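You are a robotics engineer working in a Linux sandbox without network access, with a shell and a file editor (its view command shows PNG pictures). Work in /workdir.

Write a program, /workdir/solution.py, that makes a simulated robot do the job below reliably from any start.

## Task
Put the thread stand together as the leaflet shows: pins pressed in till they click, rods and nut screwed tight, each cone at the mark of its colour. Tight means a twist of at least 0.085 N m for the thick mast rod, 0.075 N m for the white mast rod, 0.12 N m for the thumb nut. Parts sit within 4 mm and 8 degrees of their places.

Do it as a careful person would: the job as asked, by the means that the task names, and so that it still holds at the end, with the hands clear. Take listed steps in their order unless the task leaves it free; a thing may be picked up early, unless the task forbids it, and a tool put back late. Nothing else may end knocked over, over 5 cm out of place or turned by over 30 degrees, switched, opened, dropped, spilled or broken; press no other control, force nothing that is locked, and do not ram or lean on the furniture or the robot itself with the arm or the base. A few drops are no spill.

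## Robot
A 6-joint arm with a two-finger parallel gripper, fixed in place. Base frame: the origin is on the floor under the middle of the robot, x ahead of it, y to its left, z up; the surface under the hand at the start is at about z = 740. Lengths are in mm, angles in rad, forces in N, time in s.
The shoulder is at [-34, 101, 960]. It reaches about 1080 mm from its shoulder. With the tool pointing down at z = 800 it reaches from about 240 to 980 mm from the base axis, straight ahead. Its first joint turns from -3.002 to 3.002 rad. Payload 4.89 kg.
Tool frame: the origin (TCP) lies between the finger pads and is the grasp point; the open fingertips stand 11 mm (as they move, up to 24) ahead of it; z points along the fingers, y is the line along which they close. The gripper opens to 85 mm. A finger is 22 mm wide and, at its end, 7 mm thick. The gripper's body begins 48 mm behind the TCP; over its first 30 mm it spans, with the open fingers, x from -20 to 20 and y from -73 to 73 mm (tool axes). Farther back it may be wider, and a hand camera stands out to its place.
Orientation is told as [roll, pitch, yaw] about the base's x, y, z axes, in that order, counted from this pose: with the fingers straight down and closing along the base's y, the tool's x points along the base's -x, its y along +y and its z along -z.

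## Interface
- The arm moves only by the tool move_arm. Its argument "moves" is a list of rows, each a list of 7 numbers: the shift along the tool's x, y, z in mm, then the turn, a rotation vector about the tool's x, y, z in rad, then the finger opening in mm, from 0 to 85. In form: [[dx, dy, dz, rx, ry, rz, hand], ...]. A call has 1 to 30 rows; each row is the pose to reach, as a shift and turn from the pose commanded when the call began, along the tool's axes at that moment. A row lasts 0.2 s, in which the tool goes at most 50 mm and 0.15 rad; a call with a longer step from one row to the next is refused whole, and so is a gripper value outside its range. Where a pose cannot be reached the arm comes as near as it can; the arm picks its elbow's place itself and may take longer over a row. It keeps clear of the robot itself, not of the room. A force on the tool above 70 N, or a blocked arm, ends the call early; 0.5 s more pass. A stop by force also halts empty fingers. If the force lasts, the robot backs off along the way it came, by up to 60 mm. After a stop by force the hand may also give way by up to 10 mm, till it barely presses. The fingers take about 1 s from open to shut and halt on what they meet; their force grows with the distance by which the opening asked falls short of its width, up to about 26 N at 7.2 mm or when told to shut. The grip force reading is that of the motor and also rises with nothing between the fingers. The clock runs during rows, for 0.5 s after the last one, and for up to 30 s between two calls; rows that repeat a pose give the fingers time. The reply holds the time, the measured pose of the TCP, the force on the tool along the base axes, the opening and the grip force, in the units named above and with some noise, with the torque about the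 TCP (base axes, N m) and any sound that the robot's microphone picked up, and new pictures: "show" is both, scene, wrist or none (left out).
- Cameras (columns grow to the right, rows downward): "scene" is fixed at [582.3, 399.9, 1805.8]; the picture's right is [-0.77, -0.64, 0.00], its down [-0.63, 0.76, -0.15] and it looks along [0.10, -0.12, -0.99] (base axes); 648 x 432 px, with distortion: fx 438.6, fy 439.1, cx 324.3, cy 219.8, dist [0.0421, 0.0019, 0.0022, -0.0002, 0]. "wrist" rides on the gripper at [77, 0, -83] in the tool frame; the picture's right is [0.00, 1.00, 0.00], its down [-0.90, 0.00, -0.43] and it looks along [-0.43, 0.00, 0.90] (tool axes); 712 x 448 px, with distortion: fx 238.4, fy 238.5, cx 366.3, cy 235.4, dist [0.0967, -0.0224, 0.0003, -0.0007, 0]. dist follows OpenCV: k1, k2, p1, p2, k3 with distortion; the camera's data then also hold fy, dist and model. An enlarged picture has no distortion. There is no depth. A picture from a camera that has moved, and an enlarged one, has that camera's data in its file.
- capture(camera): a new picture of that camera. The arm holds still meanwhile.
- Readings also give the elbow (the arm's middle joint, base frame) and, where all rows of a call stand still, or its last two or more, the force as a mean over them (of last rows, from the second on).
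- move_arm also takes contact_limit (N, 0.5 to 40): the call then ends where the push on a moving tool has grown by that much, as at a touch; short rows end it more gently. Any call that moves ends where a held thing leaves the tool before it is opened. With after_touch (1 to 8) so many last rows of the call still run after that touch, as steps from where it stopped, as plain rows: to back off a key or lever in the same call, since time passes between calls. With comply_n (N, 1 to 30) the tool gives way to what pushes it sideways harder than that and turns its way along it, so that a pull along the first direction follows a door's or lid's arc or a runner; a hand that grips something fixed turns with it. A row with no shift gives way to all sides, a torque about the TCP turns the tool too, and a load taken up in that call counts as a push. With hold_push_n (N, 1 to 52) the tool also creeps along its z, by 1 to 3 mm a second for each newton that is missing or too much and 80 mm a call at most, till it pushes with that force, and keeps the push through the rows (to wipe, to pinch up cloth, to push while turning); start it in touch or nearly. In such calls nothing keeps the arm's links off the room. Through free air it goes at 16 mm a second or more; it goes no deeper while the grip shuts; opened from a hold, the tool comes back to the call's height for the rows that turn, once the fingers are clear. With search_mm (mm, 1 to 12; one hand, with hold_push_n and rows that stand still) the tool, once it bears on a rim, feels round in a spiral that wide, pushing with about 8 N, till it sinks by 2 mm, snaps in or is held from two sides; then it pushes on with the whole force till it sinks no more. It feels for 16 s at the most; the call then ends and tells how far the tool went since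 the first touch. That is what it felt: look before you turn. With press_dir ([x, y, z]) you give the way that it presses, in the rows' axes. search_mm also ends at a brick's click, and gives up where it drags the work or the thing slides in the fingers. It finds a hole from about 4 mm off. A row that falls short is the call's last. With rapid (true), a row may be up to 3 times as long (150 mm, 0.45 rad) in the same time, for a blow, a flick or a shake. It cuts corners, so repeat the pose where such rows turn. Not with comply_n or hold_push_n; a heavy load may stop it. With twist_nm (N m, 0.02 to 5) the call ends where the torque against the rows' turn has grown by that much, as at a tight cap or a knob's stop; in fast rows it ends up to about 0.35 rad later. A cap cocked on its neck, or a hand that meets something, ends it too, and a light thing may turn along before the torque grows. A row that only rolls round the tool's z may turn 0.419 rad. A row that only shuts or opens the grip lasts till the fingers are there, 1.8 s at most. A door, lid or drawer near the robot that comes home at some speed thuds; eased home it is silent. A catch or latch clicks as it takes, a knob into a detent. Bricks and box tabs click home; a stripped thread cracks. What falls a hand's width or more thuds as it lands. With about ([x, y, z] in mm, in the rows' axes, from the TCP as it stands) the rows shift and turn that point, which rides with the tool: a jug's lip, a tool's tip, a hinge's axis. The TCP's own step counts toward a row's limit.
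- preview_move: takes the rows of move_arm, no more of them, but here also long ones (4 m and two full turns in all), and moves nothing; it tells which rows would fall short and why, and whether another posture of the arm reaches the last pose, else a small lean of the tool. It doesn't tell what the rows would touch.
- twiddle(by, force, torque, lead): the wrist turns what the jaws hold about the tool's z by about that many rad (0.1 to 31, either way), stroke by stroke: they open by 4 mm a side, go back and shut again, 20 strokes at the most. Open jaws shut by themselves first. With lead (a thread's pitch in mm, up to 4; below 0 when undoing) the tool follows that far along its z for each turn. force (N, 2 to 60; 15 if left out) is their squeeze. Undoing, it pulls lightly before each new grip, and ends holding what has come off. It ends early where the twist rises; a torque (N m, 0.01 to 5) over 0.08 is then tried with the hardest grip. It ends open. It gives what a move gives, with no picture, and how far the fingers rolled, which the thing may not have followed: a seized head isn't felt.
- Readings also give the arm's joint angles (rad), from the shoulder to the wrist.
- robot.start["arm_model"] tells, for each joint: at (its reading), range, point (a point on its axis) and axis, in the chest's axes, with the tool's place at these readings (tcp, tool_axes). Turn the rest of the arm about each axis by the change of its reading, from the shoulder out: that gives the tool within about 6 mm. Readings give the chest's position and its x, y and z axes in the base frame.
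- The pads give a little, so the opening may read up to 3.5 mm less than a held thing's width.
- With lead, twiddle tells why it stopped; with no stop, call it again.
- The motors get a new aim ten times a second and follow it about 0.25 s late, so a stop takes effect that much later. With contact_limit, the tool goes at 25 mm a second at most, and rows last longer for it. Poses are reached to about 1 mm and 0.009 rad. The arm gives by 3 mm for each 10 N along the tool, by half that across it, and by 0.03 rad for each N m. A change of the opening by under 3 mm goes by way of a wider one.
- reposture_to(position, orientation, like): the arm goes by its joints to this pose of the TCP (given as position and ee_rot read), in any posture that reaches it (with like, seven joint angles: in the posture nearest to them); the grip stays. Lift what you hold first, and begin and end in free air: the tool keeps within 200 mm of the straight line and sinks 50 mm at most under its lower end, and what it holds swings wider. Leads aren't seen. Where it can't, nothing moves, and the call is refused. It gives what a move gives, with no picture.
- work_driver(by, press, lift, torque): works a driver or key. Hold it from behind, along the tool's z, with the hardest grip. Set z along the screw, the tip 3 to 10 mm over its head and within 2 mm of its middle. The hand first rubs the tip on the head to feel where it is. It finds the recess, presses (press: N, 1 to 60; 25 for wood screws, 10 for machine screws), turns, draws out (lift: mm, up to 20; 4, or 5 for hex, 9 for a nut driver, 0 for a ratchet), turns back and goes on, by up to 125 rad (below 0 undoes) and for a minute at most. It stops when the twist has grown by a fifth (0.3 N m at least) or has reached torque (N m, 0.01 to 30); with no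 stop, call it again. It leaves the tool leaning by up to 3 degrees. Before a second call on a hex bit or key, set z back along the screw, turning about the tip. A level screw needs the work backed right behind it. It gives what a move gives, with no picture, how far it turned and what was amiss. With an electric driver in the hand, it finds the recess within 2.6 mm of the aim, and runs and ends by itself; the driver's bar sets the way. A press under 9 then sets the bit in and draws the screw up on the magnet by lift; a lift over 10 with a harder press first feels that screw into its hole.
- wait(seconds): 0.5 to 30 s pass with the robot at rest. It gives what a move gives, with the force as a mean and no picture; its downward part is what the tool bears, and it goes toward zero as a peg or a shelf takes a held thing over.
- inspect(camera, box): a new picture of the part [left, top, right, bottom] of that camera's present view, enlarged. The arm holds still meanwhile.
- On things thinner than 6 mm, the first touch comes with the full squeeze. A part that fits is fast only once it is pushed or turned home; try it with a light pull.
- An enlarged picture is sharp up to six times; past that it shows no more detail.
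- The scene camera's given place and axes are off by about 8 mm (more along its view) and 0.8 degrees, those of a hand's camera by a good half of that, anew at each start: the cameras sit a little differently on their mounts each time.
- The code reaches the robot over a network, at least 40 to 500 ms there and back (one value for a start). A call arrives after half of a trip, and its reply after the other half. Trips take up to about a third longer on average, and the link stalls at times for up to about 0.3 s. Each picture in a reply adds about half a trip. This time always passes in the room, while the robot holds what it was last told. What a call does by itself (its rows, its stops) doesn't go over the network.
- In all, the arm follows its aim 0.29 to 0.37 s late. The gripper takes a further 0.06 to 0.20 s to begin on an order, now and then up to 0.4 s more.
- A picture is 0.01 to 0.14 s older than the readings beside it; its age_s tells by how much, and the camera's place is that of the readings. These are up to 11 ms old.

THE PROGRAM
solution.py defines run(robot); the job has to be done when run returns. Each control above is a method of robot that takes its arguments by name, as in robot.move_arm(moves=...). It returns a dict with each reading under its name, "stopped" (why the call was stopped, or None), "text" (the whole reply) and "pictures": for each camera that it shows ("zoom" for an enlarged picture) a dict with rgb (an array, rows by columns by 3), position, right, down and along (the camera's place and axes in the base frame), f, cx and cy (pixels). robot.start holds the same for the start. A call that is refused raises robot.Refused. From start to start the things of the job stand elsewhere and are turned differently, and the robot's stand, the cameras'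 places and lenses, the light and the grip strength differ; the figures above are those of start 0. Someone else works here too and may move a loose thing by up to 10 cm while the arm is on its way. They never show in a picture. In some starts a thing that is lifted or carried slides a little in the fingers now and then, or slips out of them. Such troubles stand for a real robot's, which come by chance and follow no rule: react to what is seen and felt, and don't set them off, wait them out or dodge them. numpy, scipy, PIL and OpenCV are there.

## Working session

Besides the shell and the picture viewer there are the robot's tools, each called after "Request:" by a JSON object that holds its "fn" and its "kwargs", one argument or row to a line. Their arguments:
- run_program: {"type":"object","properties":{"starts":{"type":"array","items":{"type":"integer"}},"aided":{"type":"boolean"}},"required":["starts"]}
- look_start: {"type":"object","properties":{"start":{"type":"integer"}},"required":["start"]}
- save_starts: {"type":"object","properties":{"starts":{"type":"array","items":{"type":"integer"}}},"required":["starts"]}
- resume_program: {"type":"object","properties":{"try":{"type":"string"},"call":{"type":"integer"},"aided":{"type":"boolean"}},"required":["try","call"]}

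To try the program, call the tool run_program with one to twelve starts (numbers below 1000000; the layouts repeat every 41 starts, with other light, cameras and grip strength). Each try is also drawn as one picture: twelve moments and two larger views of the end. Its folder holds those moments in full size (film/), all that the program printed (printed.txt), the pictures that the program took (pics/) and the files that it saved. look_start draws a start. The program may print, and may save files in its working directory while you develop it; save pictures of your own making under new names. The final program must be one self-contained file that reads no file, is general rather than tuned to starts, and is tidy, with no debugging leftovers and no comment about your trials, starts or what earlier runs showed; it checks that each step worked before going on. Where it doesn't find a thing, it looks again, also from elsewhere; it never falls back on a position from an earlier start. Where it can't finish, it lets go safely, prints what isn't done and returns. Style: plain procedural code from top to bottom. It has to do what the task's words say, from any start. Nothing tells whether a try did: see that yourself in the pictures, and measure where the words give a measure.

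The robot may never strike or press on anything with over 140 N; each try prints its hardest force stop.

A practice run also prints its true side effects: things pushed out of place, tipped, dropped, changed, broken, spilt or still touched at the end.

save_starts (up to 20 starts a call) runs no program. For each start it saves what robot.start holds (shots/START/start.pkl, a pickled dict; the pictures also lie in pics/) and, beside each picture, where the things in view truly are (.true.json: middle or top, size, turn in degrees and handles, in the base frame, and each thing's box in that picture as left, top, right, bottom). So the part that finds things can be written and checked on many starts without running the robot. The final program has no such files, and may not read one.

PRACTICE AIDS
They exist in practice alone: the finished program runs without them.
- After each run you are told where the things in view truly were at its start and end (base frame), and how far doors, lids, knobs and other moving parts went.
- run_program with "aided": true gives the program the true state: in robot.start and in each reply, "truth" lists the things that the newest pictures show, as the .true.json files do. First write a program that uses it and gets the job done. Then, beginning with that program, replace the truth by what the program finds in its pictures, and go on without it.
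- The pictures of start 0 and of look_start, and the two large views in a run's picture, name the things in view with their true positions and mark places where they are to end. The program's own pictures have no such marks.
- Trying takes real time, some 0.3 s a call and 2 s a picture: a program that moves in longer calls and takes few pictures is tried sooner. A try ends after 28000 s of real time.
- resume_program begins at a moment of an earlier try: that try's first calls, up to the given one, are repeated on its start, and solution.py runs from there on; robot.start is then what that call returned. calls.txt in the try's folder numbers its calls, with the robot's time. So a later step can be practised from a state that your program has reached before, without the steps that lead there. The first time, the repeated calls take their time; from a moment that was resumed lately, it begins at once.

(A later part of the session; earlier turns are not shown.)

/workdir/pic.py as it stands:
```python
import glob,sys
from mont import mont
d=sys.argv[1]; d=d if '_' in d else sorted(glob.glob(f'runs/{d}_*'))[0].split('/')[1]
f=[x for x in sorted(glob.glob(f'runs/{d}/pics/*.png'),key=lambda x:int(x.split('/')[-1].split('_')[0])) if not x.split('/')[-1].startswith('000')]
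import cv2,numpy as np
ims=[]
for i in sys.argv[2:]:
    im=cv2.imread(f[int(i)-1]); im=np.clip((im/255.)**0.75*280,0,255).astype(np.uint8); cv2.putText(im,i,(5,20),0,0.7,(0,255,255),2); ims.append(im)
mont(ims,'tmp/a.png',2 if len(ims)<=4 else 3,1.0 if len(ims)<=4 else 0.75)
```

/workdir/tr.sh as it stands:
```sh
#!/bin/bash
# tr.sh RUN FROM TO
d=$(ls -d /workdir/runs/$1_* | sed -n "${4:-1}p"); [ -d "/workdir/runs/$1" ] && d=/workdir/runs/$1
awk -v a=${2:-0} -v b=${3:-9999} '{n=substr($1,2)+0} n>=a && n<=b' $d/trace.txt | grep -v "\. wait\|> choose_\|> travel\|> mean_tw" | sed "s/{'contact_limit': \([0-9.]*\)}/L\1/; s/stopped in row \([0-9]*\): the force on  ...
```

```bash
cd /workdir && ls runs && ls runs/018_start2 | head -40 && ./tr.sh 018_start2 380 620
```

```text
001_start0
003_start0
004_start0
005_start0
006_start0
007_start0
008_start0
009_start0
010_start0
010_start3
011_start3
012_start3
013_start1
013_start12
013_start13
013_start17
013_start19
013_start2
013_start5
013_start6
013_start7
013_start8
014_start14
014_start6
015_start0
016_start0
017_start1
018_start1
018_start2
018_start3
018_start4
calls.txt
film
film.png
grip017.pkl
grip018.pkl
grip025.pkl
grip030.pkl
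grip032.pkl
grip037.pkl
grip039.pkl
grip045.pkl
grip051.pkl
grip052.pkl
grip053.pkl
grip054.pkl
grip055.pkl
grip061.pkl
grip066.pkl
grip071.pkl
grip076.pkl
grip081.pkl
grip083.pkl
grip084.pkl
grip086.pkl
grip088.pkl
grip097.pkl
grip098.pkl
grip099.pkl
grip100.pkl
grip101.pkl
grip102.pkl
grip103.pkl
grip104.pkl
grip106.pkl
grip107.pkl
grip108.pkl
grip109.pkl
grip110.pkl
grip111.pkl
grip112.pkl
[380] . move 6 L5 t=911.0 p=[514.2, 592.6, 831.4] F=[0.1, -0.1, -0.2] Tz=0.0 w=15.8 
[380] > seat_part white rod
[380] < choose_seating [[317.4 639.1 953. ]/2.21/-0.00 [317.4 639.1 902. ]/2.21/-0.00] 0s
[381] . move 16 L5 t=915.2 p=[513.5, 591.4, 904.9] F=[-0.5, 1.0, 0.3] Tz=-0.01 w=15.8 
[382] . move 15 t=919.1 p=[315.3, 640.5, 953.0] F=[-0.1, -0.5, -0.8] Tz=-0.04 w=15.5 
[382] > locate_stand
[383] confirm pic 80 <base done [317.3 639.1 740.3] lean0.0> q=0.77 moved=[0. 0.1 0. ] true-est=[-0.3 -1.1 -0.3] ttilt=0 tyaw=-66.0
[383] > take_aim white rod
[384] INHAND white rod tool-frame true-est [ 2.5 -0.3 12.3] tilt 3 est lean 0.3
[384] UNCONFIRMED pic 81 <white rod held [315.3 641. 892.3] lean0.3> q=0.54 moved=[0. 0. 0.] true-est=[ 1.8 -1.7 -12.3] ttilt=3 tyaw=22.0
[384] confirm pic 81 <thick rod done [317.3 639.4 756.3] lean0.3> q=0.78 moved=[0. 0. 0.] true-est=[-0.1 -1.2 0.2] ttilt=0 tyaw=29.0
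[384] > lower_into_place white rod [0 0]
[385] . move 8 L4 t=922.8 p=[316.2, 639.3, 920.7] F=[0.3, 5.3, -1.7] Tz=-0.02 w=15.6 TOUCH r8
[385] < lower_into_place -7.701 2s
[386] . move 8 L5 t=924.1 p=[316.2, 639.5, 920.7] F=[0.1, 1.0, -0.2] Tz=-0.02 w=15.6 TOUCH r3
[386] ! seat_part the hand met something on its way
[386] ! do_step the hand met something on its way
[386] > do_step white rod
[386] > seat_part white rod
[386] < choose_seating [[316.9 638.7 953. ]/2.21/-0.00 [317.1 638.9 902. ]/2.21/-0.00] 0s
[387] . move 2 t=925.5 p=[315.1, 639.0, 953.5] F=[-0.4, -0.1, 0.0] Tz=-0.01 w=15.6 
[387] > locate_stand
[388] confirm pic 82 <base done [314.9 637.2 740.3] lean0.0> q=0.63 moved=[-2.5 -2. 0. ] true-est=[ 0.1 -1.2 -0.3] ttilt=0 tyaw=-66.0
[388] > take_aim white rod
[389] INHAND white rod tool-frame true-est [ 2.4 0.7 12.8] tilt 0 est lean 0.6
[389] UNCONFIRMED pic 83 <white rod held [315.2 639.7 892.8] lean0.6> q=0.61 moved=[0. 0. 0.] true-est=[ 1. -2.3 -12.8] ttilt=0 tyaw=22.0
[389] confirm pic 83 <thick rod done [314.8 637.4 756.3] lean0.4> q=0.80 moved=[0. 0. 0.] true-est=[ 0.3 -1.1 0.2] ttilt=0 tyaw=29.0
[389] > lower_into_place white rod [0 0]
[390] . move 8 L4 t=929.1 p=[314.3, 636.9, 921.9] F=[-0.3, 2.0, -1.1] Tz=0.0 w=15.6 TOUCH r8
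[390] < lower_into_place -8.906 2s
[391] . move 8 L5 t=931.7 p=[313.5, 635.3, 955.2] F=[-0.9, -0.3, -0.5] Tz=-0.02 w=15.6 
[391] > take_aim white rod
[392] INHAND white rod tool-frame true-est [ 2.2 -0.2 12.5] tilt 0 est lean 0.6
[392] UNCONFIRMED pic 84 <white rod held [313.6 636. 894.5] lean0.6> q=0.58 moved=[0. 0. 0.] true-est=[ 1.6 -1.6 -12.5] ttilt=0 tyaw=22.0
[392] confirm pic 84 <thick rod done [314.8 637.4 756.3] lean0.4> q=0.70 moved=[0. 0. 0.] true-est=[ 0.3 -1.1 0.2] ttilt=0 tyaw=29.0
[392] > lower_into_place white rod [0 0]
[393] . move 8 L4 t=934.8 p=[313.2, 637.3, 922.4] F=[-0.7, -1.1, 0.4] Tz=-0.01 w=15.6 
[394] . move 11 L3 t=936.2 p=[313.8, 637.6, 921.0] F=[0.2, 1.5, -0.3] Tz=0.04 w=15.6 TOUCH r3
[394] < lower_into_place -8.004 3s
[395] . move 8 L5 t=937.5 p=[313.8, 637.4, 921.3] F=[0.3, 0.0, -0.2] Tz=0.0 w=15.6 TOUCH r3
[395] ! seat_part the hand met something on its way
[395] ! do_step the hand met something on its way
[395] > do_step white rod
[395] > seat_part white rod
[395] < choose_seating [[314.6 636.4 953. ]/2.22/-0.00 [314.7 636.7 902. ]/2.22/-0.00] 0s
[396] . move 2 t=938.9 p=[313.1, 635.4, 951.2] F=[-0.1, 0.1, -0.2] Tz=-0.02 w=15.6 
[396] > locate_stand
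[397] confirm pic 85 <base done [315. 636.9 740.3] lean0.0> q=0.63 moved=[ 0.1 -0.3 0. ] true-est=[ 0. -0.9 -0.3] ttilt=0 tyaw=-66.0
[397] > take_aim white rod
[398] INHAND white rod tool-frame true-est [ 2.6 -0.5 12.5] tilt 0 est lean 0.6
[398] UNCONFIRMED pic 86 <white rod held [313.2 636.1 890.5] lean0.6> q=0.53 moved=[0. 0. 0.] true-est=[ 2. -1.7 -12.5] ttilt=0 tyaw=22.0
[398] confirm pic 86 <thick rod done [314.9 637.2 756.3] lean0.3> q=0.67 moved=[0. 0. 0.] true-est=[ 0.2 -1.4 0.2] ttilt=0 tyaw=29.0
[398] > lower_into_place white rod [0 0]
[399] . move 8 L4 t=942.6 p=[314.2, 637.8, 920.9] F=[0.4, 0.6, 1.6] Tz=-0.02 w=15.6 TOUCH r8
[399] < lower_into_place -7.903 2s
[400] . move 8 L5 t=943.9 p=[314.2, 637.9, 921.4] F=[-0.6, 0.0, -0.9] Tz=0.02 w=15.6 TOUCH r3
[400] ! seat_part the hand met something on its way
[400] ! do_step the hand met something on its way
[400] > do_step white rod
[400] > seat_part white rod
[400] < choose_seating [[314.6 637.6 953. ]/2.22/-0.00 [314.8 637.4 902. ]/2.22/-0.00] 0s
[401] . move 2 t=945.3 p=[314.9, 639.1, 951.5] F=[-0.4, -0.5, -0.2] Tz=-0.02 w=15.6 
[401] > locate_stand
[402] confirm pic 87 <base done [314.5 637. 740.3] lean0.0> q=0.64 moved=[-0.4 0.1 0. ] true-est=[ 0.5 -1. -0.3] ttilt=0 tyaw=-66.0
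[402] > take_aim white rod
[403] INHAND white rod tool-frame true-est [ 2.7 0.5 12.8] tilt 0 est lean 0.5
[403] confirm pic 88 <white rod held [315.3 639.1 875.1] lean1.4> q=0.72 moved=[ 0.6 -0.6 -15.7] true-est=[ 1.6 -2.9 2.9] ttilt=0 tyaw=22.0
[403] confirm pic 88 <thick rod done [314.5 637.2 756.3] lean0.2> q=0.70 moved=[0. 0. 0.] true-est=[ 0.6 -1.3 0.2] ttilt=0 tyaw=29.0
[403] > lower_into_place white rod [0 0]
[404] . move 5 L4 t=948.4 p=[315.3, 635.8, 934.3] F=[-0.9, -0.1, -1.3] Tz=-0.03 w=15.6 
[405] . move 11 L3 t=951.0 p=[314.6, 636.8, 921.0] F=[-1.4, 3.7, -0.1] Tz=-0.01 w=15.6 TOUCH r9
[405] < lower_into_place 7.687 3s
[405] > start_thread white rod
[406] . move 15 t=954.9 p=[315.3, 636.5, 921.1] F=[9.0, -0.2, -3.0] Tz=0.06 w=15.6 
[407] . move 15 t=958.9 p=[314.7, 636.4, 920.5] F=[4.0, -8.2, 0.6] Tz=0.02 w=15.6 
[407] > holds_against_pull
[409] . move 2 t=961.6 p=[314.6, 636.8, 920.9] F=[3.5, -8.0, 0.1] Tz=0.04 w=15.6 
[410] . move 11 L3.5 t=964.0 p=[314.9, 636.1, 920.5] F=[0.7, -3.9, -0.2] Tz=-0.02 w=15.6 TOUCH r8
[411] . move 2 t=965.4 p=[314.7, 636.6, 920.7] F=[2.7, -6.9, -0.5] Tz=0.03 w=15.6 
[411] < holds_against_pull True 6s
[411] < start_thread True 16s
[411] > let_go seated
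[412] . move 1 t=967.8 p=[315.0, 636.1, 920.5] F=[-0.03, -0.22, -0.15] Tz=-0.02 w=30.5 
[413] . move 15 L5 t=971.7 p=[314.5, 638.7, 989.5] F=[-1.0, 0.0, 0.3] Tz=0.0 w=30.5 
[413] < seat_part None 25s
[413] > screw_tight white rod
[413] > come_over <white rod seated [314.2 637.4 848.8] lean0.0> 2.195
[414] . move 1 t=973.1 p=[314.5, 638.7, 989.5] F=[0.03, 0.26, -0.05] Tz=0.0 w=36.7 
[415] . move 17 t=977.5 p=[314.0, 637.7, 986.8] F=[-0.3, 1.0, -0.2] Tz=0.0 w=36.7 
[416] . move 17 t=981.8 p=[312.8, 636.6, 984.0] F=[0.3, 0.6, -0.3] Tz=0.0 w=36.7 
[417] confirm pic 89 <white rod seated [315.3 637.3 848.8] lean0.0> q=0.98 moved=[ 1.1 -0.1 0. ] true-est=[-0.3 -0.3 -1.8] ttilt=0 tyaw=175.0
[418] . move 16 L4 t=986.5 p=[314.8, 635.9, 910.3] F=[0.4, -0.3, -0.1] Tz=-0.04 w=36.7 
[419] . twid 0 {'by': 25, 'force': 25, 'torque': 0.08, 'lead': 1.0} t=1054.2 p=[315.1, 636.8, 908.4] F=[-0.04, 0.06, -0.03] Tz=0.03 w=23.1 ['fingers rolled: 19.548', 'strokes: 7']
[420] . twid 0 {'by': 25, 'force': 25, 'torque': 0.08, 'lead': 1.0} t=1125.1 p=[315.5, 637.4, 907.1] F=[0.0, 0.15, -0.01] Tz=0.02 w=23.1 the twist at the wrist rose to the torque asked for [
[421] . move 1 t=1126.5 p=[315.5, 637.4, 907.1] F=[-0.14, 0.03, -0.29] Tz=0.0 w=36.2 
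[422] . move 11 t=1129.6 p=[315.0, 637.6, 902.4] F=[0.2, 1.0, 1.0] Tz=0.02 w=36.2 
[430] < mean_twist -0.002 3s
[431] . move 1 t=1141.8 p=[315.0, 637.6, 902.4] F=[-0.25, 0.0, 0.02] Tz=0.0 w=16.1 
[432] . move 2 t=1143.1 p=[315.4, 637.1, 902.4] F=[-3.3, -0.6, 0.3] Tz=0.11 w=15.6 
[433] . move 2 t=1144.5 p=[315.3, 637.0, 902.5] F=[-2.8, -0.3, -0.4] Tz=0.11 w=15.6 
[434] . move 2 t=1145.9 p=[315.4, 636.8, 902.5] F=[-2.2, -1.2, 0.1] Tz=0.14 w=15.6 
[440] < mean_twist 0.080 7s
[441] . move 2 t=1155.2 p=[315.3, 636.7, 902.5] F=[-2.1, -0.5, 0.2] Tz=0.16 w=15.6 
[447] < mean_twist 0.010 7s
[448] . move 2 t=1164.4 p=[315.4, 636.7, 902.5] F=[-3.2, -1.0, 0.2] Tz=0.17 w=15.6 
[454] < mean_twist 0.038 7s
[455] . move 2 t=1173.7 p=[315.2, 636.2, 902.4] F=[-2.9, -1.6, 0.4] Tz=0.3 w=15.6 
[461] < mean_twist 0.167 8s
[462] . move 2 t=1182.8 p=[315.1, 636.4, 902.3] F=[-2.7, -3.0, 1.2] Tz=0.3 w=15.6 
[468] < mean_twist 0.192 9s
[469] . move 1 t=1192.6 p=[315.2, 636.3, 902.3] F=[-0.29, -0.44, -0.04] Tz=0.05 w=36.6 
[470] . move 17 L5 t=1197.0 p=[314.7, 636.8, 980.4] F=[-0.5, -0.4, -0.3] Tz=-0.01 w=36.6 
[470] < screw_tight None 160s
[470] > check_seated white rod
[471] confirm pic 90 <white rod seated [314.6 638.4 841.3] lean0.0> q=0.96 moved=[0.4 1. 0. ] true-est=[ 0.4 -1.4 0.7] ttilt=0 tyaw=22.0
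[471] < do_step None 186s
[471] > do_step ring
[471] > pick_up <ring loose [285.3 304.1 740.3] lean0.0>
[472] . move 1 t=1199.2 p=[314.8, 637.0, 980.3] F=[-0.1, -0.15, 0.01] Tz=0.02 w=35.1 
[472] < choose_grasp [[281.5 298.8 867.4]/0.94/0.00 [281.5 298.8 766.3]/0.94/0.00] 0s
[473] . move 11 t=1202.4 p=[282.9, 298.7, 866.7] F=[0.1, -0.4, -0.6] Tz=0.01 w=35.1 
[473] > refresh
[474] confirm pic 91 <ring loose [286.3 305.6 740.3] lean0.0> q=0.77 moved=[0.9 1.5 0. ] true-est=[ 0.7 -0.6 -0.3] ttilt=0 tyaw=114.0
[475] confirm pic 92 <ring loose [286.1 305.6 740.3] lean0.0> q=0.72 moved=[-0.2 0. 0. ] true-est=[ 0.9 -0.6 -0.3] ttilt=0 tyaw=114.0
[475] confirm pic 92 <ring loose [286. 305.6 740.3] lean0.0> q=0.73 moved=[-0. -0. 0.] true-est=[ 1. -0.6 -0.3] ttilt=0 tyaw=114.0
[475] < choose_grasp [[282.2 300.4 867.4]/0.94/0.00 [282.2 300.4 766.3]/0.94/0.00] 0s
[476] . move 17 L5 t=1207.8 p=[281.0, 301.1, 790.0] F=[0.1, 0.1, -0.4] Tz=-0.01 w=35.1 
[477] confirm pic 93 <ring loose [286.2 305.3 740.3] lean0.0> q=0.66 moved=[ 0.2 -0.3 0. ] true-est=[ 0.8 -0.3 -0.3] ttilt=0 tyaw=114.0
[477] confirm pic 93 <ring loose [286.2 305.3 740.3] lean0.0> q=0.66 moved=[-0. 0. 0.] true-est=[ 0.8 -0.3 -0.3] ttilt=0 tyaw=114.0
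[478] . move 7 L4 t=1210.7 p=[282.9, 300.8, 765.8] F=[0.2, 1.1, 0.0] Tz=0.02 w=35.1 
[479] . move 1 t=1212.4 p=[282.9, 300.8, 766.0] F=[0.08, 0.03, 0.55] Tz=-0.04 w=24.3 
[480] . move 6 L5 t=1214.6 p=[282.5, 301.8, 791.1] F=[0.3, 0.2, 0.0] Tz=0.03 w=24.3 
[480] > seat_part ring
[480] < choose_seating [[ 309.5 636.2 1003. ]/0.41/-0.00 [309.5 636.2 942.5]/0.41/-0.00] 0s
[481] . move 17 L5 t=1218.9 p=[282.4, 299.9, 868.8] F=[0.4, -0.8, 0.4] Tz=0.0 w=24.3 
[482] . move 14 t=1222.7 p=[308.8, 634.9, 1003.6] F=[-0.6, -0.4, -1.0] Tz=-0.01 w=24.3 
[482] > locate_stand
[483] UNCONFIRMED pic 94 <base done [314.5 637. 740.3] lean0.0> q=0.48 moved=[0. 0. 0.] true-est=[ 0.5 0. -0.3] ttilt=0 tyaw=-66.0
[484] ! locate_stand the base has been moved
[484] ! seat_part the base has been moved
[484] ! do_step the base has been moved
[484] > do_step ring
[484] > seat_part ring
[484] < choose_seating [[ 309.4 637.6 1003. ]/0.42/-0.00 [309.4 637.6 942.5]/0.42/-0.00] 0s
[485] . move 2 t=1225.2 p=[308.4, 636.9, 1003.5] F=[-0.6, -0.2, 0.0] Tz=0.02 w=24.3 
[485] > locate_stand
[486] confirm pic 96 <base done [314. 638.3 740.3] lean0.0> q=0.51 moved=[-0.4 -0.1 0. ] true-est=[ 1. -1.3 -0.3] ttilt=0 tyaw=-66.0
[486] > take_aim ring
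[487] INHAND ring tool-frame true-est [-1.7 0.1 0.8] tilt 0 est lean 0.1
[487] UNCONFIRMED pic 97 <ring held [313.5 639.2 977.8] lean0.1> q=0.54 moved=[0. 0. 0.] true-est=[ 1.5 0.8 -0.8] ttilt=0 tyaw=90.0
[487] UNCONFIRMED pic 97 <white rod done [314.1 639.7 841.3] lean0.0> q=0.32 moved=[0. 0. 0.] true-est=[ 0.9 -2.7 0.7] ttilt=0 tyaw=22.0
[487] > lower_into_place ring [0 0]
[488] . move 8 L4 t=1228.9 p=[307.9, 637.8, 969.2] F=[-0.1, -0.2, -0.5] Tz=0.0 w=24.3 
[489] . move 20 L3 t=1230.9 p=[309.2, 637.4, 963.7] F=[0.3, -0.6, 0.1] Tz=-0.03 w=24.3 TOUCH r6
[489] < lower_into_place -0.712 3s
[490] . move 9 L5 t=1233.6 p=[309.1, 637.2, 1002.9] F=[0.5, 0.6, -0.5] Tz=0.02 w=24.3 
[490] > take_aim ring
[491] INHAND ring tool-frame true-est [-1.8 -0.2 0.2] tilt 0 est lean 0.1
[491] UNCONFIRMED pic 98 <ring held [314.2 639.5 977.2] lean0.1> q=0.51 moved=[0. 0. 0.] true-est=[ 1.8 0.5 -0.2] ttilt=0 tyaw=89.0
[491] UNCONFIRMED pic 98 <white rod done [314.1 639.7 841.3] lean0.0> q=0.34 moved=[0. 0. 0.] true-est=[ 0.9 -2.7 0.7] ttilt=0 tyaw=22.0
[491] > lower_into_place ring [0 0]
[492] . move 8 L4 t=1236.7 p=[307.4, 637.5, 969.4] F=[0.6, -0.5, -0.1] Tz=-0.01 w=24.3 
[493] . move 20 L3 t=1238.5 p=[309.3, 637.8, 963.7] F=[0.7, -0.8, 1.1] Tz=-0.02 w=24.3 TOUCH r5
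[493] < lower_into_place -0.712 2s
[494] . move 9 L5 t=1241.2 p=[308.6, 637.7, 1003.5] F=[0.4, 0.3, -0.1] Tz=0.01 w=24.3 
[494] > take_aim ring
[495] INHAND ring tool-frame true-est [-2.5 0. 0.8] tilt 0 est lean 0.1
[495] UNCONFIRMED pic 99 <ring held [313.7 640. 977.8] lean0.1> q=0.57 moved=[0. 0. 0.] true-est=[ 2.3 1. -0.8] ttilt=0 tyaw=89.0
[495] UNCONFIRMED pic 99 <white rod done [314.1 639.7 841.3] lean0.0> q=0.40 moved=[0. 0. 0.] true-est=[ 0.9 -2.7 0.7] ttilt=0 tyaw=22.0
[495] > lower_into_place ring [1.800 0]
[496] . move 8 L4 t=1244.3 p=[310.5, 638.4, 970.4] F=[-0.7, 0.3, -0.5] Tz=-0.01 w=24.3 
[497] . move 20 L3 t=1246.2 p=[310.7, 638.5, 963.9] F=[-0.3, -0.8, -0.1] Tz=-0.03 w=24.3 TOUCH r5
[497] < lower_into_place -0.912 2s
[498] . move 9 L5 t=1248.9 p=[311.6, 637.3, 1003.3] F=[-0.8, 0.1, -0.3] Tz=0.04 w=24.3 
[498] > take_aim ring
[499] INHAND ring tool-frame true-est [-1.3 -0.2 0.6] tilt 0 est lean 0.1
[499] UNCONFIRMED pic 100 <ring held [316.7 639.6 977.6] lean0.1> q=0.43 moved=[0. 0. 0.] true-est=[ 1.3 0.4 -0.6] ttilt=0 tyaw=90.0
[499] UNCONFIRMED pic 100 <white rod done [314.1 639.7 841.3] lean0.0> q=0.42 moved=[0. 0. 0.] true-est=[ 0.9 -2.7 0.7] ttilt=0 tyaw=22.0
[499] > lower_into_place ring [-1.800 0]
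[500] . move 8 L4 t=1252.1 p=[307.1, 636.1, 969.4] F=[-0.7, -0.5, -0.4] Tz=0.03 w=24.3 
[501] . move 20 L3 t=1253.9 p=[306.9, 637.2, 963.7] F=[0.3, 0.2, 0.3] Tz=-0.05 w=24.3 TOUCH r5
[501] < lower_into_place -0.700 2s
[502] . move 9 L5 t=1256.6 p=[307.7, 638.0, 1003.0] F=[1.1, 0.4, -1.0] Tz=0.02 w=24.3 
[502] > take_aim ring
[503] INHAND ring tool-frame true-est [-2.3 -0.2 0.3] tilt 0 est lean 0.0
[503] UNCONFIRMED pic 101 <ring held [312.8 640.2 977.3] lean0.0> q=0.58 moved=[0. 0. 0.] true-est=[ 2.2 0.8 -0.3] ttilt=0 tyaw=90.0
[503] UNCONFIRMED pic 101 <white rod done [314.1 639.7 841.3] lean0.0> q=0.47 moved=[0. 0. 0.] true-est=[ 0.9 -2.7 0.7] ttilt=0 tyaw=22.0
[503] > lower_into_place ring [0 1.800]
[504] . move 8 L4 t=1259.7 p=[309.2, 639.1, 968.8] F=[-0.1, -0.5, -0.9] Tz=0.0 w=24.3 
[505] . move 20 L3 t=1261.6 p=[307.4, 638.4, 963.7] F=[-0.3, 1.3, -0.5] Tz=-0.02 w=24.3 TOUCH r5
< truncated lines 262-272 >
...-0.3, 0.0, -1.4] Tz=0.01 w=24.1 
[510] > take_aim ring
[511] INHAND ring tool-frame true-est [-2.4 -0.2 0.8] tilt 0 est lean 0.0
[511] UNCONFIRMED pic 103 <ring held [314.8 637.2 977.8] lean0.0> q=0.50 moved=[0. 0. 0.] true-est=[ 2.2 0.8 -0.8] ttilt=0 tyaw=90.0
[511] UNCONFIRMED pic 103 <white rod done [314.1 639.7 841.3] lean0.0> q=0.41 moved=[0. 0. 0.] true-est=[ 0.9 -2.7 0.7] ttilt=0 tyaw=22.0
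[511] > lower_into_place ring [3.600 0]
[512] . move 8 L4 t=1275.1 p=[311.9, 639.0, 969.3] F=[0.2, -1.0, -1.0] Tz=0.01 w=24.1 
[513] . move 20 L3 t=1277.0 p=[312.1, 638.8, 963.7] F=[-1.0, 0.3, 0.4] Tz=0.01 w=24.1 TOUCH r5
[513] < lower_into_place -0.700 3s
[514] . move 9 L5 t=1279.8 p=[313.0, 638.1, 1004.3] F=[-0.2, -0.1, -0.2] Tz=0.0 w=24.1 
[514] > take_aim ring
[515] INHAND ring tool-frame true-est [-2. -0.2 0.6] tilt 0 est lean 0.0
[515] UNCONFIRMED pic 104 <ring held [318.1 640.3 978.6] lean0.0> q=0.50 moved=[0. 0. 0.] true-est=[ 1.9 0.7 -0.6] ttilt=0 tyaw=90.0
[515] UNCONFIRMED pic 104 <white rod done [314.1 639.7 841.3] lean0.0> q=0.40 moved=[0. 0. 0.] true-est=[ 0.9 -2.7 0.7] ttilt=0 tyaw=22.0
[515] > lower_into_place ring [-3.600 0]
[516] . move 8 L4 t=1282.9 p=[305.4, 635.8, 968.6] F=[0.7, -0.1, 0.3] Tz=0.01 w=24.1 
[517] . move 20 L3 t=1285.1 p=[306.6, 635.6, 962.9] F=[1.3, -0.7, 0.6] Tz=0.0 w=24.1 TOUCH r6
[517] < lower_into_place 0.100 5s
[518] . move 10 L5 t=1288.0 p=[307.1, 635.8, 1001.9] F=[-0.3, 0.6, -0.4] Tz=0.02 w=24.1 
[518] ! seat_part the ring does not go into its place
[518] ! do_step the ring does not go into its place
[518] > do_step ring
[518] > seat_part ring
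[518] < choose_seating [[ 309. 637.5 1003. ]/0.42/-0.00 [309. 637.5 942.5]/0.42/-0.00] 0s
[519] . move 2 t=1289.4 p=[308.8, 637.1, 1002.3] F=[0.2, 0.2, -0.4] Tz=0.0 w=24.1 
[519] > locate_stand
[520] confirm pic 105 <base done [314.1 638.2 740.3] lean0.0> q=0.51 moved=[ 0.1 -0. 0. ] true-est=[ 0.9 -1.2 -0.3] ttilt=0 tyaw=-66.0
[520] > take_aim ring
[521] INHAND ring tool-frame true-est [-2.2 -0.3 0.6] tilt 0 est lean 0.0
[521] UNCONFIRMED pic 106 <ring held [313.9 639.4 976.6] lean0.0> q=0.53 moved=[0. 0. 0.] true-est=[ 2.1 0.6 -0.6] ttilt=0 tyaw=90.0
[521] UNCONFIRMED pic 106 <white rod done [314.2 639.7 841.3] lean0.0> q=0.42 moved=[0. 0. 0.] true-est=[ 0.8 -2.7 0.7] ttilt=0 tyaw=22.0
[521] > lower_into_place ring [0 0]
[522] . move 8 L4 t=1293.1 p=[308.7, 637.1, 968.5] F=[0.1, -0.9, 0.0] Tz=0.02 w=24.1 
[523] . move 20 L3 t=1295.1 p=[307.9, 637.7, 963.7] F=[-0.2, -1.2, 1.0] Tz=-0.02 w=24.1 TOUCH r6
[523] < lower_into_place -0.706 3s
[524] . move 9 L5 t=1297.8 p=[309.0, 638.5, 1002.9] F=[-0.1, 0.2, -0.9] Tz=0.03 w=24.1 
[524] > take_aim ring
[525] INHAND ring tool-frame true-est [-1.8 -0.5 0.2] tilt 0 est lean 0.1
[525] UNCONFIRMED pic 107 <ring held [314.1 640.7 977.2] lean0.1> q=0.51 moved=[0. 0. 0.] true-est=[ 1.9 0.3 -0.2] ttilt=0 tyaw=90.0
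[525] UNCONFIRMED pic 107 <white rod done [314.2 639.7 841.3] lean0.0> q=0.40 moved=[0. 0. 0.] true-est=[ 0.8 -2.7 0.7] ttilt=0 tyaw=22.0
[525] > lower_into_place ring [0 0]
[526] . move 8 L4 t=1300.9 p=[308.7, 638.2, 967.7] F=[0.5, 1.2, -0.2] Tz=-0.02 w=24.1 
[527] . move 20 L3 t=1302.7 p=[310.0, 638.1, 963.7] F=[0.4, -0.7, 0.7] Tz=-0.02 w=24.1 TOUCH r5
[527] < lower_into_place -0.706 3s
[528] . move 9 L5 t=1305.4 p=[309.2, 638.0, 1003.1] F=[-0.3, -0.6, -0.2] Tz=0.0 w=24.1 
[528] > take_aim ring
[529] INHAND ring tool-frame true-est [-1.8 0. 0.4] tilt 0 est lean 0.1
[529] UNCONFIRMED pic 108 <ring held [314.3 640.2 977.4] lean0.1> q=0.59 moved=[0. 0. 0.] true-est=[ 1.7 0.8 -0.4] ttilt=0 tyaw=90.0
[529] UNCONFIRMED pic 108 <white rod done [314.2 639.7 841.3] lean0.0> q=0.40 moved=[0. 0. 0.] true-est=[ 0.8 -2.7 0.7] ttilt=0 tyaw=22.0
[529] > lower_into_place ring [1.800 0]
[530] . move 8 L4 t=1308.5 p=[310.6, 637.9, 968.6] F=[-0.2, -0.4, -1.2] Tz=0.02 w=24.1 
[531] . move 20 L3 t=1310.4 p=[310.8, 637.8, 963.5] F=[1.2, 0.0, -0.4] Tz=0.01 w=24.1 TOUCH r5
[531] < lower_into_place -0.506 3s
[532] . move 9 L5 t=1313.2 p=[310.0, 638.2, 1003.3] F=[-0.1, 0.6, -1.3] Tz=0.03 w=24.1 
[532] > take_aim ring
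[533] INHAND ring tool-frame true-est [-2. -0.3 0.6] tilt 0 est lean 0.0
[533] UNCONFIRMED pic 109 <ring held [315.1 640.4 977.6] lean0.0> q=0.54 moved=[0. 0. 0.] true-est=[ 1.9 0.6 -0.6] ttilt=0 tyaw=90.0
[533] UNCONFIRMED pic 109 <white rod done [314.2 639.7 841.3] lean0.0> q=0.42 moved=[0. 0. 0.] true-est=[ 0.8 -2.7 0.7] ttilt=0 tyaw=22.0
[533] > lower_into_place ring [-1.800 0]
[534] . move 8 L4 t=1316.2 p=[307.7, 635.9, 968.3] F=[0.1, -0.4, 0.0] Tz=-0.01 w=24.1 
[535] . move 20 L3 t=1318.3 p=[307.2, 636.0, 962.8] F=[0.1, -2.9, 1.0] Tz=-0.02 w=24.1 TOUCH r6
[535] < lower_into_place 0.199 4s
[536] . move 10 L5 t=1321.2 p=[307.6, 636.4, 1002.8] F=[-0.9, -0.7, -0.3] Tz=-0.01 w=24.1 
[536] > take_aim ring
[537] INHAND ring tool-frame true-est [-2.3 -0.6 0.1] tilt 0 est lean 0.0
[537] UNCONFIRMED pic 110 <ring held [312.7 638.6 977.1] lean0.0> q=0.39 moved=[0. 0. 0.] true-est=[ 2.3 0.4 -0.1] ttilt=0 tyaw=90.0
[537] UNCONFIRMED pic 110 <white rod done [314.2 639.7 841.3] lean0.0> q=0.36 moved=[0. 0. 0.] true-est=[ 0.8 -2.7 0.7] ttilt=0 tyaw=22.0
[537] > lower_into_place ring [0 1.800]
[538] . move 8 L4 t=1324.3 p=[307.2, 638.4, 968.8] F=[-1.0, 0.3, -0.2] Tz=0.0 w=24.1 
[539] . move 20 L3 t=1326.2 p=[307.9, 639.6, 963.8] F=[-0.4, 0.7, 0.7] Tz=0.0 w=24.1 TOUCH r6
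[539] < lower_into_place -0.800 4s
[540] . move 9 L5 t=1329.0 p=[308.6, 639.4, 1002.1] F=[0.1, 0.2, -0.8] Tz=0.0 w=24.1 
[540] > take_aim ring
[541] INHAND ring tool-frame true-est [-1.3 -0.2 0.4] tilt 0 est lean 0.0
[541] UNCONFIRMED pic 111 <ring held [313.7 641.6 976.4] lean0.0> q=0.53 moved=[0. 0. 0.] true-est=[ 1.3 0.4 -0.4] ttilt=0 tyaw=90.0
[541] UNCONFIRMED pic 111 <white rod done [314.2 639.7 841.3] lean0.0> q=0.44 moved=[0. 0. 0.] true-est=[ 0.8 -2.7 0.7] ttilt=0 tyaw=22.0
[541] > lower_into_place ring [0 -1.800]
[542] . move 8 L4 t=1332.1 p=[309.7, 635.6, 969.5] F=[-0.1, 0.2, -0.2] Tz=0.01 w=24.1 
[543] . move 20 L3 t=1333.9 p=[310.3, 635.8, 963.8] F=[-0.7, 0.1, 0.8] Tz=0.0 w=24.1 TOUCH r5
[543] < lower_into_place -0.800 3s
[544] . move 9 L5 t=1336.7 p=[309.6, 637.1, 1002.9] F=[0.8, 0.3, 0.3] Tz=0.02 w=24.1 
[544] > take_aim ring
[545] INHAND ring tool-frame true-est [-2.4 -0.4 0.2] tilt 0 est lean 0.0
[545] UNCONFIRMED pic 112 <ring held [314.7 639.4 977.2] lean0.0> q=0.47 moved=[0. 0. 0.] true-est=[ 2.3 0.6 -0.2] ttilt=0 tyaw=90.0
[545] UNCONFIRMED pic 112 <white rod done [314.2 639.7 841.3] lean0.0> q=0.40 moved=[0. 0. 0.] true-est=[ 0.8 -2.7 0.7] ttilt=0 tyaw=22.0
[545] > lower_into_place ring [3.600 0]
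[546] . move 8 L4 t=1339.7 p=[312.6, 638.1, 969.5] F=[0.8, -0.5, -0.7] Tz=-0.01 w=24.1 
[547] . move 20 L3 t=1341.7 p=[312.5, 639.1, 963.5] F=[0.8, 0.0, 2.0] Tz=-0.01 w=24.1 TOUCH r6
[547] < lower_into_place -0.495 4s
[548] . move 9 L5 t=1344.4 p=[312.5, 639.6, 1003.8] F=[-0.2, 0.5, -0.6] Tz=0.01 w=24.1 
[548] > take_aim ring
[549] INHAND ring tool-frame true-est [-1.4 -0.4 1.1] tilt 0 est lean 0.1
[549] UNCONFIRMED pic 113 <ring held [317.6 641.8 978.1] lean0.1> q=0.56 moved=[0. 0. 0.] true-est=[ 1.4 0.2 -1.1] ttilt=0 tyaw=90.0
[549] UNCONFIRMED pic 113 <white rod done [314.2 639.7 841.3] lean0.0> q=0.37 moved=[0. 0. 0.] true-est=[ 0.8 -2.7 0.7] ttilt=0 tyaw=22.0
[549] > lower_into_place ring [-3.600 0]
[550] . move 8 L4 t=1347.6 p=[305.8, 635.6, 967.6] F=[-0.6, -0.9, 0.5] Tz=0.0 w=24.1 
[551] . move 20 L3 t=1349.2 p=[305.8, 636.6, 965.3] F=[0.4, -0.3, 0.7] Tz=0.0 w=24.1 TOUCH r4
[551] < lower_into_place -2.300 4s
[552] . move 9 L5 t=1351.9 p=[305.2, 635.1, 1003.0] F=[0.5, -0.1, 0.2] Tz=-0.01 w=24.1 
[552] ! seat_part the ring does not go into its place
[552] ! do_step the ring does not go into its place
[552] > do_step ring
[552] > seat_part ring
[552] < choose_seating [[ 309.1 637.4 1003. ]/0.42/-0.00 [309.1 637.4 942.5]/0.42/-0.00] 0s
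[553] . move 2 t=1353.3 p=[308.9, 637.6, 1003.2] F=[-1.0, -0.2, 0.5] Tz=0.02 w=24.1 
[553] > locate_stand
[554] confirm pic 114 <base done [314.1 638.1 740.3] lean0.0> q=0.51 moved=[ 0. -0.2 0. ] true-est=[ 0.9 -1.1 -0.3] ttilt=0 tyaw=-66.0
[554] > take_aim ring
[555] INHAND ring tool-frame true-est [-2.3 0.3 1.5] tilt 4 est lean 0.1
[555] UNCONFIRMED pic 115 <ring held [314. 639.8 977.5] lean0.1> q=0.41 moved=[0. 0. 0.] true-est=[ 2. 1.2 -1.5] ttilt=4 tyaw=91.0
[555] UNCONFIRMED pic 115 <white rod done [314.2 639.5 841.3] lean0.0> q=0.37 moved=[0. 0. 0.] true-est=[ 0.8 -2.5 0.7] ttilt=0 tyaw=22.0
[555] > lower_into_place ring [0 0]
[556] . move 8 L4 t=1357.0 p=[308.4, 636.3, 969.1] F=[-0.4, -0.1, -0.9] Tz=0.0 w=24.1 
[557] . move 20 L3 t=1358.8 p=[308.8, 637.7, 964.9] F=[0.2, 0.0, 0.3] Tz=-0.01 w=24.1 TOUCH r5
[557] < lower_into_place -1.895 4s
[558] . move 9 L5 t=1361.6 p=[307.9, 637.3, 1003.1] F=[-0.4, -0.4, 0.7] Tz=0.04 w=24.1 
[558] > take_aim ring
[559] INHAND ring tool-frame true-est [-2.5 0.5 1.4] tilt 4 est lean 0.1
[559] UNCONFIRMED pic 116 <ring held [312.9 639.6 977.4] lean0.1> q=0.42 moved=[0. 0. 0.] true-est=[ 2. 1.4 -1.4] ttilt=4 tyaw=92.0
[559] UNCONFIRMED pic 116 <white rod done [314.2 639.5 841.3] lean0.0> q=0.35 moved=[0. 0. 0.] true-est=[ 0.8 -2.5 0.7] ttilt=0 tyaw=22.0
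[559] > lower_into_place ring [0 0]
[560] . move 8 L4 t=1364.7 p=[310.2, 638.0, 968.4] F=[0.8, 0.9, -0.3] Tz=0.0 w=24.1 
[561] . move 20 L3 t=1366.4 p=[309.2, 637.7, 964.9] F=[-0.6, 0.0, 0.6] Tz=0.01 w=24.1 TOUCH r4
[561] < lower_into_place -1.895 4s
[562] . move 9 L5 t=1369.2 p=[309.0, 638.3, 1004.2] F=[0.1, -0.3, -0.6] Tz=0.04 w=24.1 
[562] > take_aim ring
[563] INHAND ring tool-frame true-est [-2.4 0.6 1.5] tilt 4 est lean 0.1
[563] UNCONFIRMED pic 117 <ring held [314.1 640.5 978.5] lean0.1> q=0.43 moved=[0. 0. 0.] true-est=[ 1.9 1.5 -1.5] ttilt=4 tyaw=91.0
[563] UNCONFIRMED pic 117 <white rod done [314.2 639.5 841.3] lean0.0> q=0.42 moved=[0. 0. 0.] true-est=[ 0.8 -2.5 0.7] ttilt=0 tyaw=22.0
[563] > lower_into_place ring [1.800 0]
[564] . move 8 L4 t=1372.3 p=[309.9, 637.3, 969.7] F=[0.0, 0.0, 0.3] Tz=-0.02 w=24.1 
[565] . move 20 L3 t=1374.0 p=[311.2, 637.7, 964.9] F=[0.2, 0.7, 1.0] Tz=0.01 w=24.1 TOUCH r5
[565] < lower_into_place -1.895 3s
[566] . move 9 L5 t=1376.8 p=[310.6, 638.4, 1002.1] F=[-0.5, -0.5, -1.3] Tz=-0.01 w=24.1 
[566] > take_aim ring
[567] INHAND ring tool-frame true-est [-2.7 0.3 1.4] tilt 4 est lean 0.1
[567] UNCONFIRMED pic 118 <ring held [315.6 640.6 976.4] lean0.1> q=0.42 moved=[0. 0. 0.] true-est=[ 2.3 1.4 -1.4] ttilt=4 tyaw=91.0
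[567] UNCONFIRMED pic 118 <white rod done [314.2 639.5 841.3] lean0.0> q=0.44 moved=[0. 0. 0.] true-est=[ 0.8 -2.5 0.7] ttilt=0 tyaw=22.0
[567] > lower_into_place ring [-1.800 0]
[568] . move 8 L4 t=1379.8 p=[309.3, 636.1, 968.4] F=[-0.1, 0.4, -0.3] Tz=0.02 w=24.1 
[569] . move 20 L3 t=1381.7 p=[307.9, 636.0, 964.0] F=[-0.8, -1.1, 0.5] Tz=0.0 w=24.1 TOUCH r5
[569] < lower_into_place -0.995 4s
[570] . move 9 L5 t=1384.5 p=[308.4, 636.0, 1003.2] F=[-0.7, -0.2, -0.7] Tz=-0.03 w=24.1 
[570] > take_aim ring
[571] INHAND ring tool-frame true-est [-2.6 -0.3 1.5] tilt 4 est lean 0.1
[571] UNCONFIRMED pic 119 <ring held [313.5 638.2 977.5] lean0.1> q=0.43 moved=[0. 0. 0.] true-est=[ 2.5 0.8 -1.5] ttilt=4 tyaw=91.0
[571] UNCONFIRMED pic 119 <white rod done [314.2 639.5 841.3] lean0.0> q=0.41 moved=[0. 0. 0.] true-est=[ 0.8 -2.5 0.7] ttilt=0 tyaw=22.0
[571] > lower_into_place ring [0 1.800]
[572] . move 8 L4 t=1387.6 p=[309.2, 637.8, 969.5] F=[1.0, 1.1, 0.2] Tz=-0.01 w=24.1 
[573] . move 20 L3 t=1389.5 p=[308.9, 638.9, 965.0] F=[0.2, -0.2, 0.0] Tz=-0.01 w=24.1 TOUCH r5
[573] < lower_into_place -1.995 4s
[574] . move 9 L5 t=1392.2 p=[308.0, 638.7, 1004.2] F=[-0.6, -0.5, -0.9] Tz=0.01 w=24.1 
[574] > take_aim ring
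[575] INHAND ring tool-frame true-est [-3.1 -0.2 1.5] tilt 4 est lean 0.1
[575] UNCONFIRMED pic 120 <ring held [313.1 640.9 978.5] lean0.1> q=0.38 moved=[0. 0. 0.] true-est=[ 2.9 1.1 -1.5] ttilt=4 tyaw=91.0
[575] UNCONFIRMED pic 120 <white rod done [314.2 639.5 841.3] lean0.0> q=0.41 moved=[0. 0. 0.] true-est=[ 0.8 -2.5 0.7] ttilt=0 tyaw=22.0
[575] > lower_into_place ring [0 -1.800]
[576] . move 8 L4 t=1395.3 p=[309.3, 635.5, 968.2] F=[0.3, 1.0, -0.5] Tz=0.03 w=24.1 
[577] . move 20 L3 t=1397.1 p=[309.0, 635.8, 964.1] F=[-0.8, -0.6, -0.6] Tz=-0.03 w=24.1 TOUCH r5
[577] < lower_into_place -1.089 3s
[578] . move 9 L5 t=1399.9 p=[309.8, 636.3, 1002.7] F=[0.1, -0.7, -0.6] Tz=-0.02 w=24.1 
[578] > take_aim ring
[579] INHAND ring tool-frame true-est [-2.6 0.4 2. ] tilt 4 est lean 0.1
[579] UNCONFIRMED pic 121 <ring held [314.8 638.6 977. ] lean0.1> q=0.43 moved=[0. 0. 0.] true-est=[ 2.2 1.4 -2. ] ttilt=4 tyaw=92.0
[579] confirm pic 121 <white rod done [314.2 639.5 841.3] lean1.0> q=0.50 moved=[0. 0. 0.] true-est=[ 0.1 -1.9 0.7] ttilt=0 tyaw=22.0
[579] > lower_into_place ring [3.600 0]
[580] . move 8 L4 t=1402.9 p=[313.4, 636.4, 968.2] F=[0.6, 0.3, -0.9] Tz=0.02 w=24.1 
[581] . move 20 L3 t=1404.6 p=[313.4, 637.2, 964.8] F=[1.1, -0.6, -0.2] Tz=0.02 w=24.1 TOUCH r4
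[581] < lower_into_place -1.810 3s
[582] . move 9 L5 t=1407.3 p=[314.1, 638.3, 1003.8] F=[0.4, -0.2, -0.2] Tz=0.01 w=24.1 
[582] > take_aim ring
[583] INHAND ring tool-frame true-est [-2.3 0.6 2.1] tilt 4 est lean 0.1
[583] UNCONFIRMED pic 122 <ring held [319.2 640.5 978.1] lean0.1> q=0.39 moved=[0. 0. 0.] true-est=[ 1.8 1.5 -2.1] ttilt=4 tyaw=91.0
[583] UNCONFIRMED pic 122 <white rod done [314.2 639.5 841.3] lean1.0> q=0.40 moved=[0. 0. 0.] true-est=[ 0.1 -1.9 0.7] ttilt=0 tyaw=22.0
[583] > lower_into_place ring [-3.600 0]
[584] . move 8 L4 t=1410.4 p=[307.7, 634.3, 969.3] F=[0.5, 0.0, -0.8] Tz=0.0 w=24.1 
[585] . move 20 L3 t=1412.3 p=[307.0, 634.7, 963.1] F=[1.1, -0.8, -0.8] Tz=0.0 w=24.1 TOUCH r5
[585] < lower_into_place -0.110 3s
[586] . move 9 L5 t=1415.0 p=[307.3, 634.7, 1003.3] F=[0.5, 0.3, -0.3] Tz=0.04 w=24.1 
[586] ! seat_part the ring does not go into its place
[586] ! do_step the ring does not go into its place
[586] > do_step ring
[586] > seat_part ring
[586] < choose_seating [[ 311. 635.7 1003. ]/0.42/-0.00 [310.2 636.4 942.5]/0.42/-0.00] 0s
[587] . move 2 t=1416.4 p=[310.0, 635.3, 1002.9] F=[0.3, -1.1, -0.9] Tz=0.0 w=24.1 
[587] > locate_stand
[588] UNCONFIRMED pic 123 <base done [314.1 638.1 740.3] lean0.0> q=0.50 moved=[0. 0. 0.] true-est=[ 0.9 -1.1 -0.3] ttilt=0 tyaw=-66.0
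[589] ! locate_stand the base has been moved
[589] ! seat_part the base has been moved
[589] ! do_step the base has been moved
[589] > do_step ring
[589] > seat_part ring
[589] < choose_seating [[ 311.2 636.3 1003. ]/0.42/-0.00 [310.4 637. 942.5]/0.42/-0.00] 0s
[589] > locate_stand
[590] UNCONFIRMED pic 125 <base done [314.3 638.7 740.3] lean0.0> q=0.50 moved=[0. 0. 0.] true-est=[ 0.7 -1.7 -0.3] ttilt=0 tyaw=-66.0
[591] ! locate_stand the base has been moved
[591] ! seat_part the base has been moved
[591] ! do_step the base has been moved
[592] . move 11 t=1421.8 p=[221.1, 399.3, 1039.2] F=[-0.5, -1.2, -0.4] Tz=0.0 w=24.1 ls: cannot access '/workdir/runs/018_start2_*': No such file or directory
```

View /workdir/start0/pics/000_scene.png

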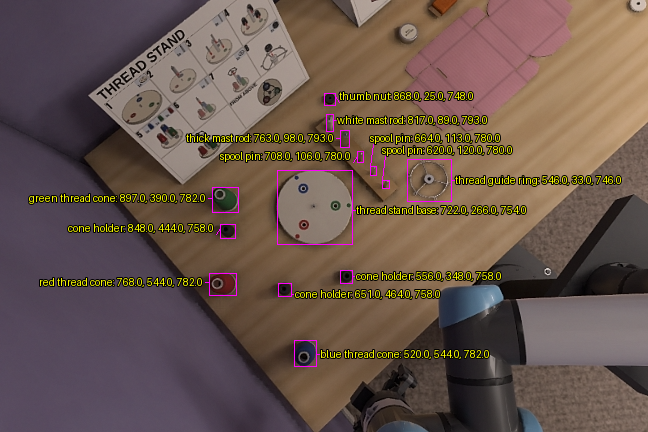

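```bash
cd /workdir && python3 pic.py 018_start2 80 81 94 97 && cat mont.py
```

```text
import sys, cv2, numpy as np
def mont(files, out, cols=2, scale=1.0):
    ims=[cv2.imread(f) if isinstance(f,str) else f for f in files]
    ims=[cv2.resize(i,None,fx=scale,fy=scale,interpolation=cv2.INTER_AREA if scale<1 else cv2.INTER_CUBIC) for i in ims]
    h=max(i.shape[0] for i in ims); w=max(i.shape[1] for i in ims)
    rows=(len(ims)+cols-1)//cols
    M=np.zeros((rows*h,cols*w,3),np.uint8)
    for k,i in enumerate(ims):
        M[k//cols*h:k//cols*h+i.shape[0],k%cols*w:k%cols*w+i.shape[1]]=i
    cv2.imwrite(out,M)
if __name__=='__main__':
    mont(sys.argv[4:],sys.argv[1],int(sys.argv[2]),float(sys.argv[3]))
```

View /workdir/tmp/a.png

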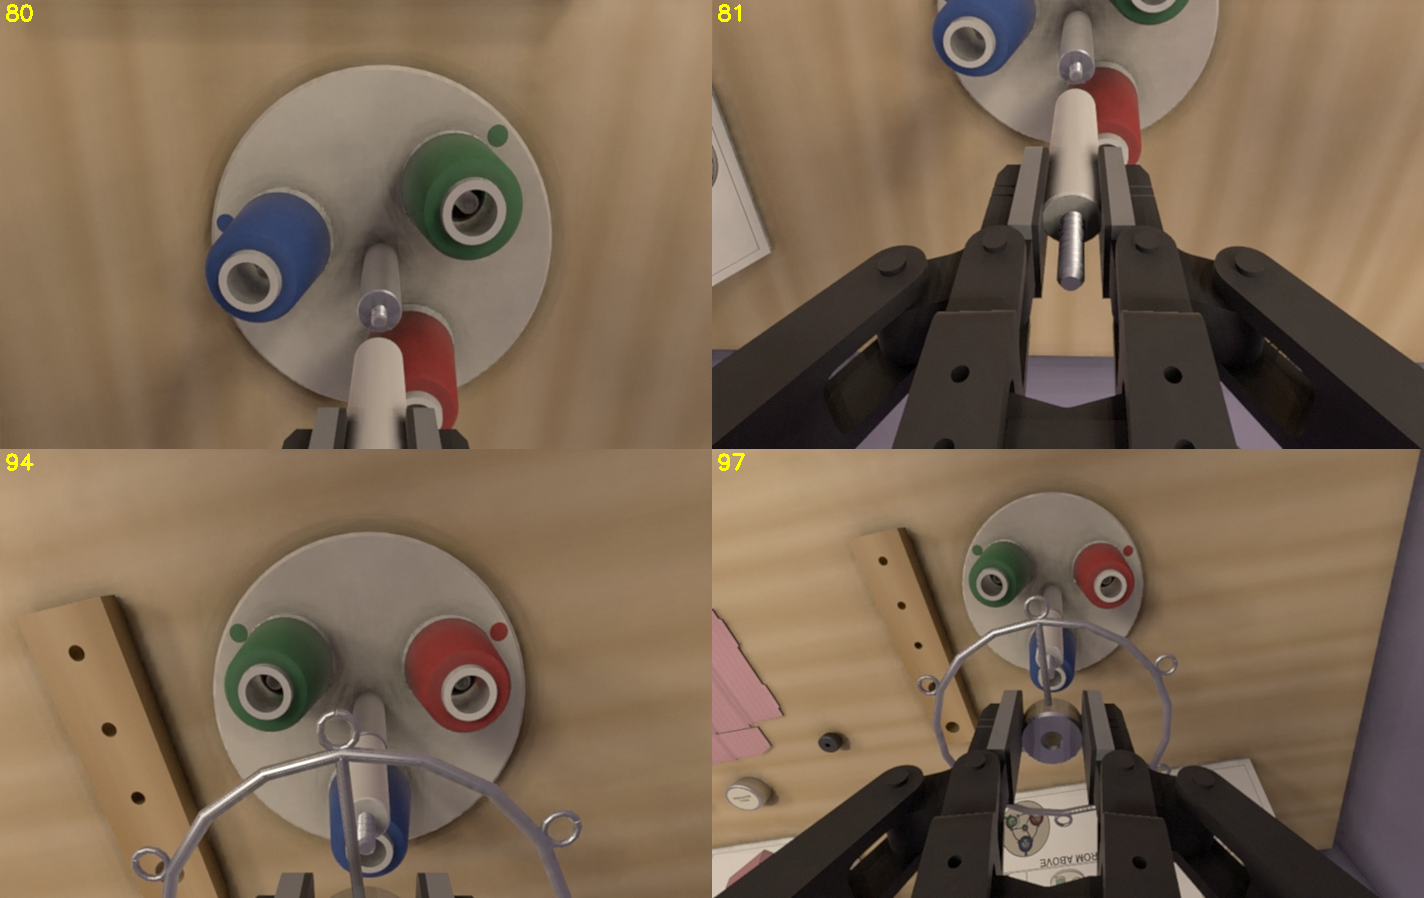

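```bash
cd /workdir && grep -n "search_mm\|hold_push\|comply" dev/*.py | cut -c1-220; grep -l "search_mm\|hold_push\|comply" runs/*/calls.txt; cat dev/e11.py; sed -n 1,3p runs/018_start2/calls.txt | cut -c1-200; ls -la --time-style=full-iso runs/018_start*/trace.txt runs/018_start*/grip0[12]*.pkl | awk '{print $7,$9}' | cut -c1-80 | head -20
```

```text
dev/e2.py:13:    r=call('move_arm',moves=[[0,0,0,0,0,0,0]]*3,hold_push_n=8,search_mm=4); show('search'); sync(); zoom([722,266,770],60)
dev/e3.py:18:                r=call('move_arm',moves=[[0,0,0,0,0,0,0]]*8,hold_push_n=f); show(f'push {f}'); sync(); print([t for t in truth('pin',snap() and S['log'][-1][1]) if t['centre'][1]>200])
dev/e3.py:21:            r=call('move_arm',moves=[[0,0,0,0,0,0,0]]*3,hold_push_n=25,search_mm=3); show('search'); sync()
dev/lib0.py:35:        if r['stopped'] or 'hold_push_n' in kw: sync()

def run(robot):
    job=start_job(robot,leaflet_steps())
    go(job,np.array([600,250,1000,0.2,0])); go(job,np.array([700,250,960,0.2,0]))
    def seq(tag,rows,n,**kw):
        ps=[]; p0=np.array(job.reply['position']); es=[]
        for i in range(n):
            r=robot.move_arm(moves=[[*x,0,0,0,85] for x in (rows(i) if callable(rows) else rows)],**kw); job.reply=r; ps.append(r['position']); es.append(r['ee_rot'])
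        d=(np.array(ps)-p0)@tool_axes([0,0,0,0.2,0])
        print(tag); [print('  ','xyz'[k],' '.join(f'{v:5.1f}' for v in d[:,k])) for k in range(3)]
        print('   rot sd',np.round(np.std(es,axis=0),4))
    seq('tiny',[[0,0,0.01]],10)
    seq('down 2',[[0,0,2]],12)
    seq('x .5',[[0.5,0,0]],12)
    seq('y .5',[[0,0.5,0]],12)
    seq('down/up 10',lambda i:[[0,0,(2 if i%2==0 else -2)*k] for k in (1,2,3,4,5,5)],12,contact_limit=3)
1 5.3 s move_arm
2 5.6 s inspect
3 6.1 s inspect
20:06:39.979037163 runs/018_start1/grip020.pkl
20:08:28.688468603 runs/018_start1/grip027.pkl
20:13:29.924334098 runs/018_start1/trace.txt
20:06:40.269017095 runs/018_start2/grip017.pkl
20:06:45.593888218 runs/018_start2/grip018.pkl
20:08:41.604275783 runs/018_start2/grip025.pkl
20:20:54.421054524 runs/018_start2/trace.txt
20:06:39.496778381 runs/018_start3/grip016.pkl
20:08:46.926665736 runs/018_start3/grip022.pkl
20:09:18.103453628 runs/018_start3/grip027.pkl
20:09:36.130093313 runs/018_start3/grip029.pkl
20:16:12.078996774 runs/018_start3/trace.txt
20:06:38.654889042 runs/018_start4/grip019.pkl
20:06:52.081963471 runs/018_start4/grip020.pkl
20:08:53.880266371 runs/018_start4/grip026.pkl
20:09:36.626982320 runs/018_start4/trace.txt
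```

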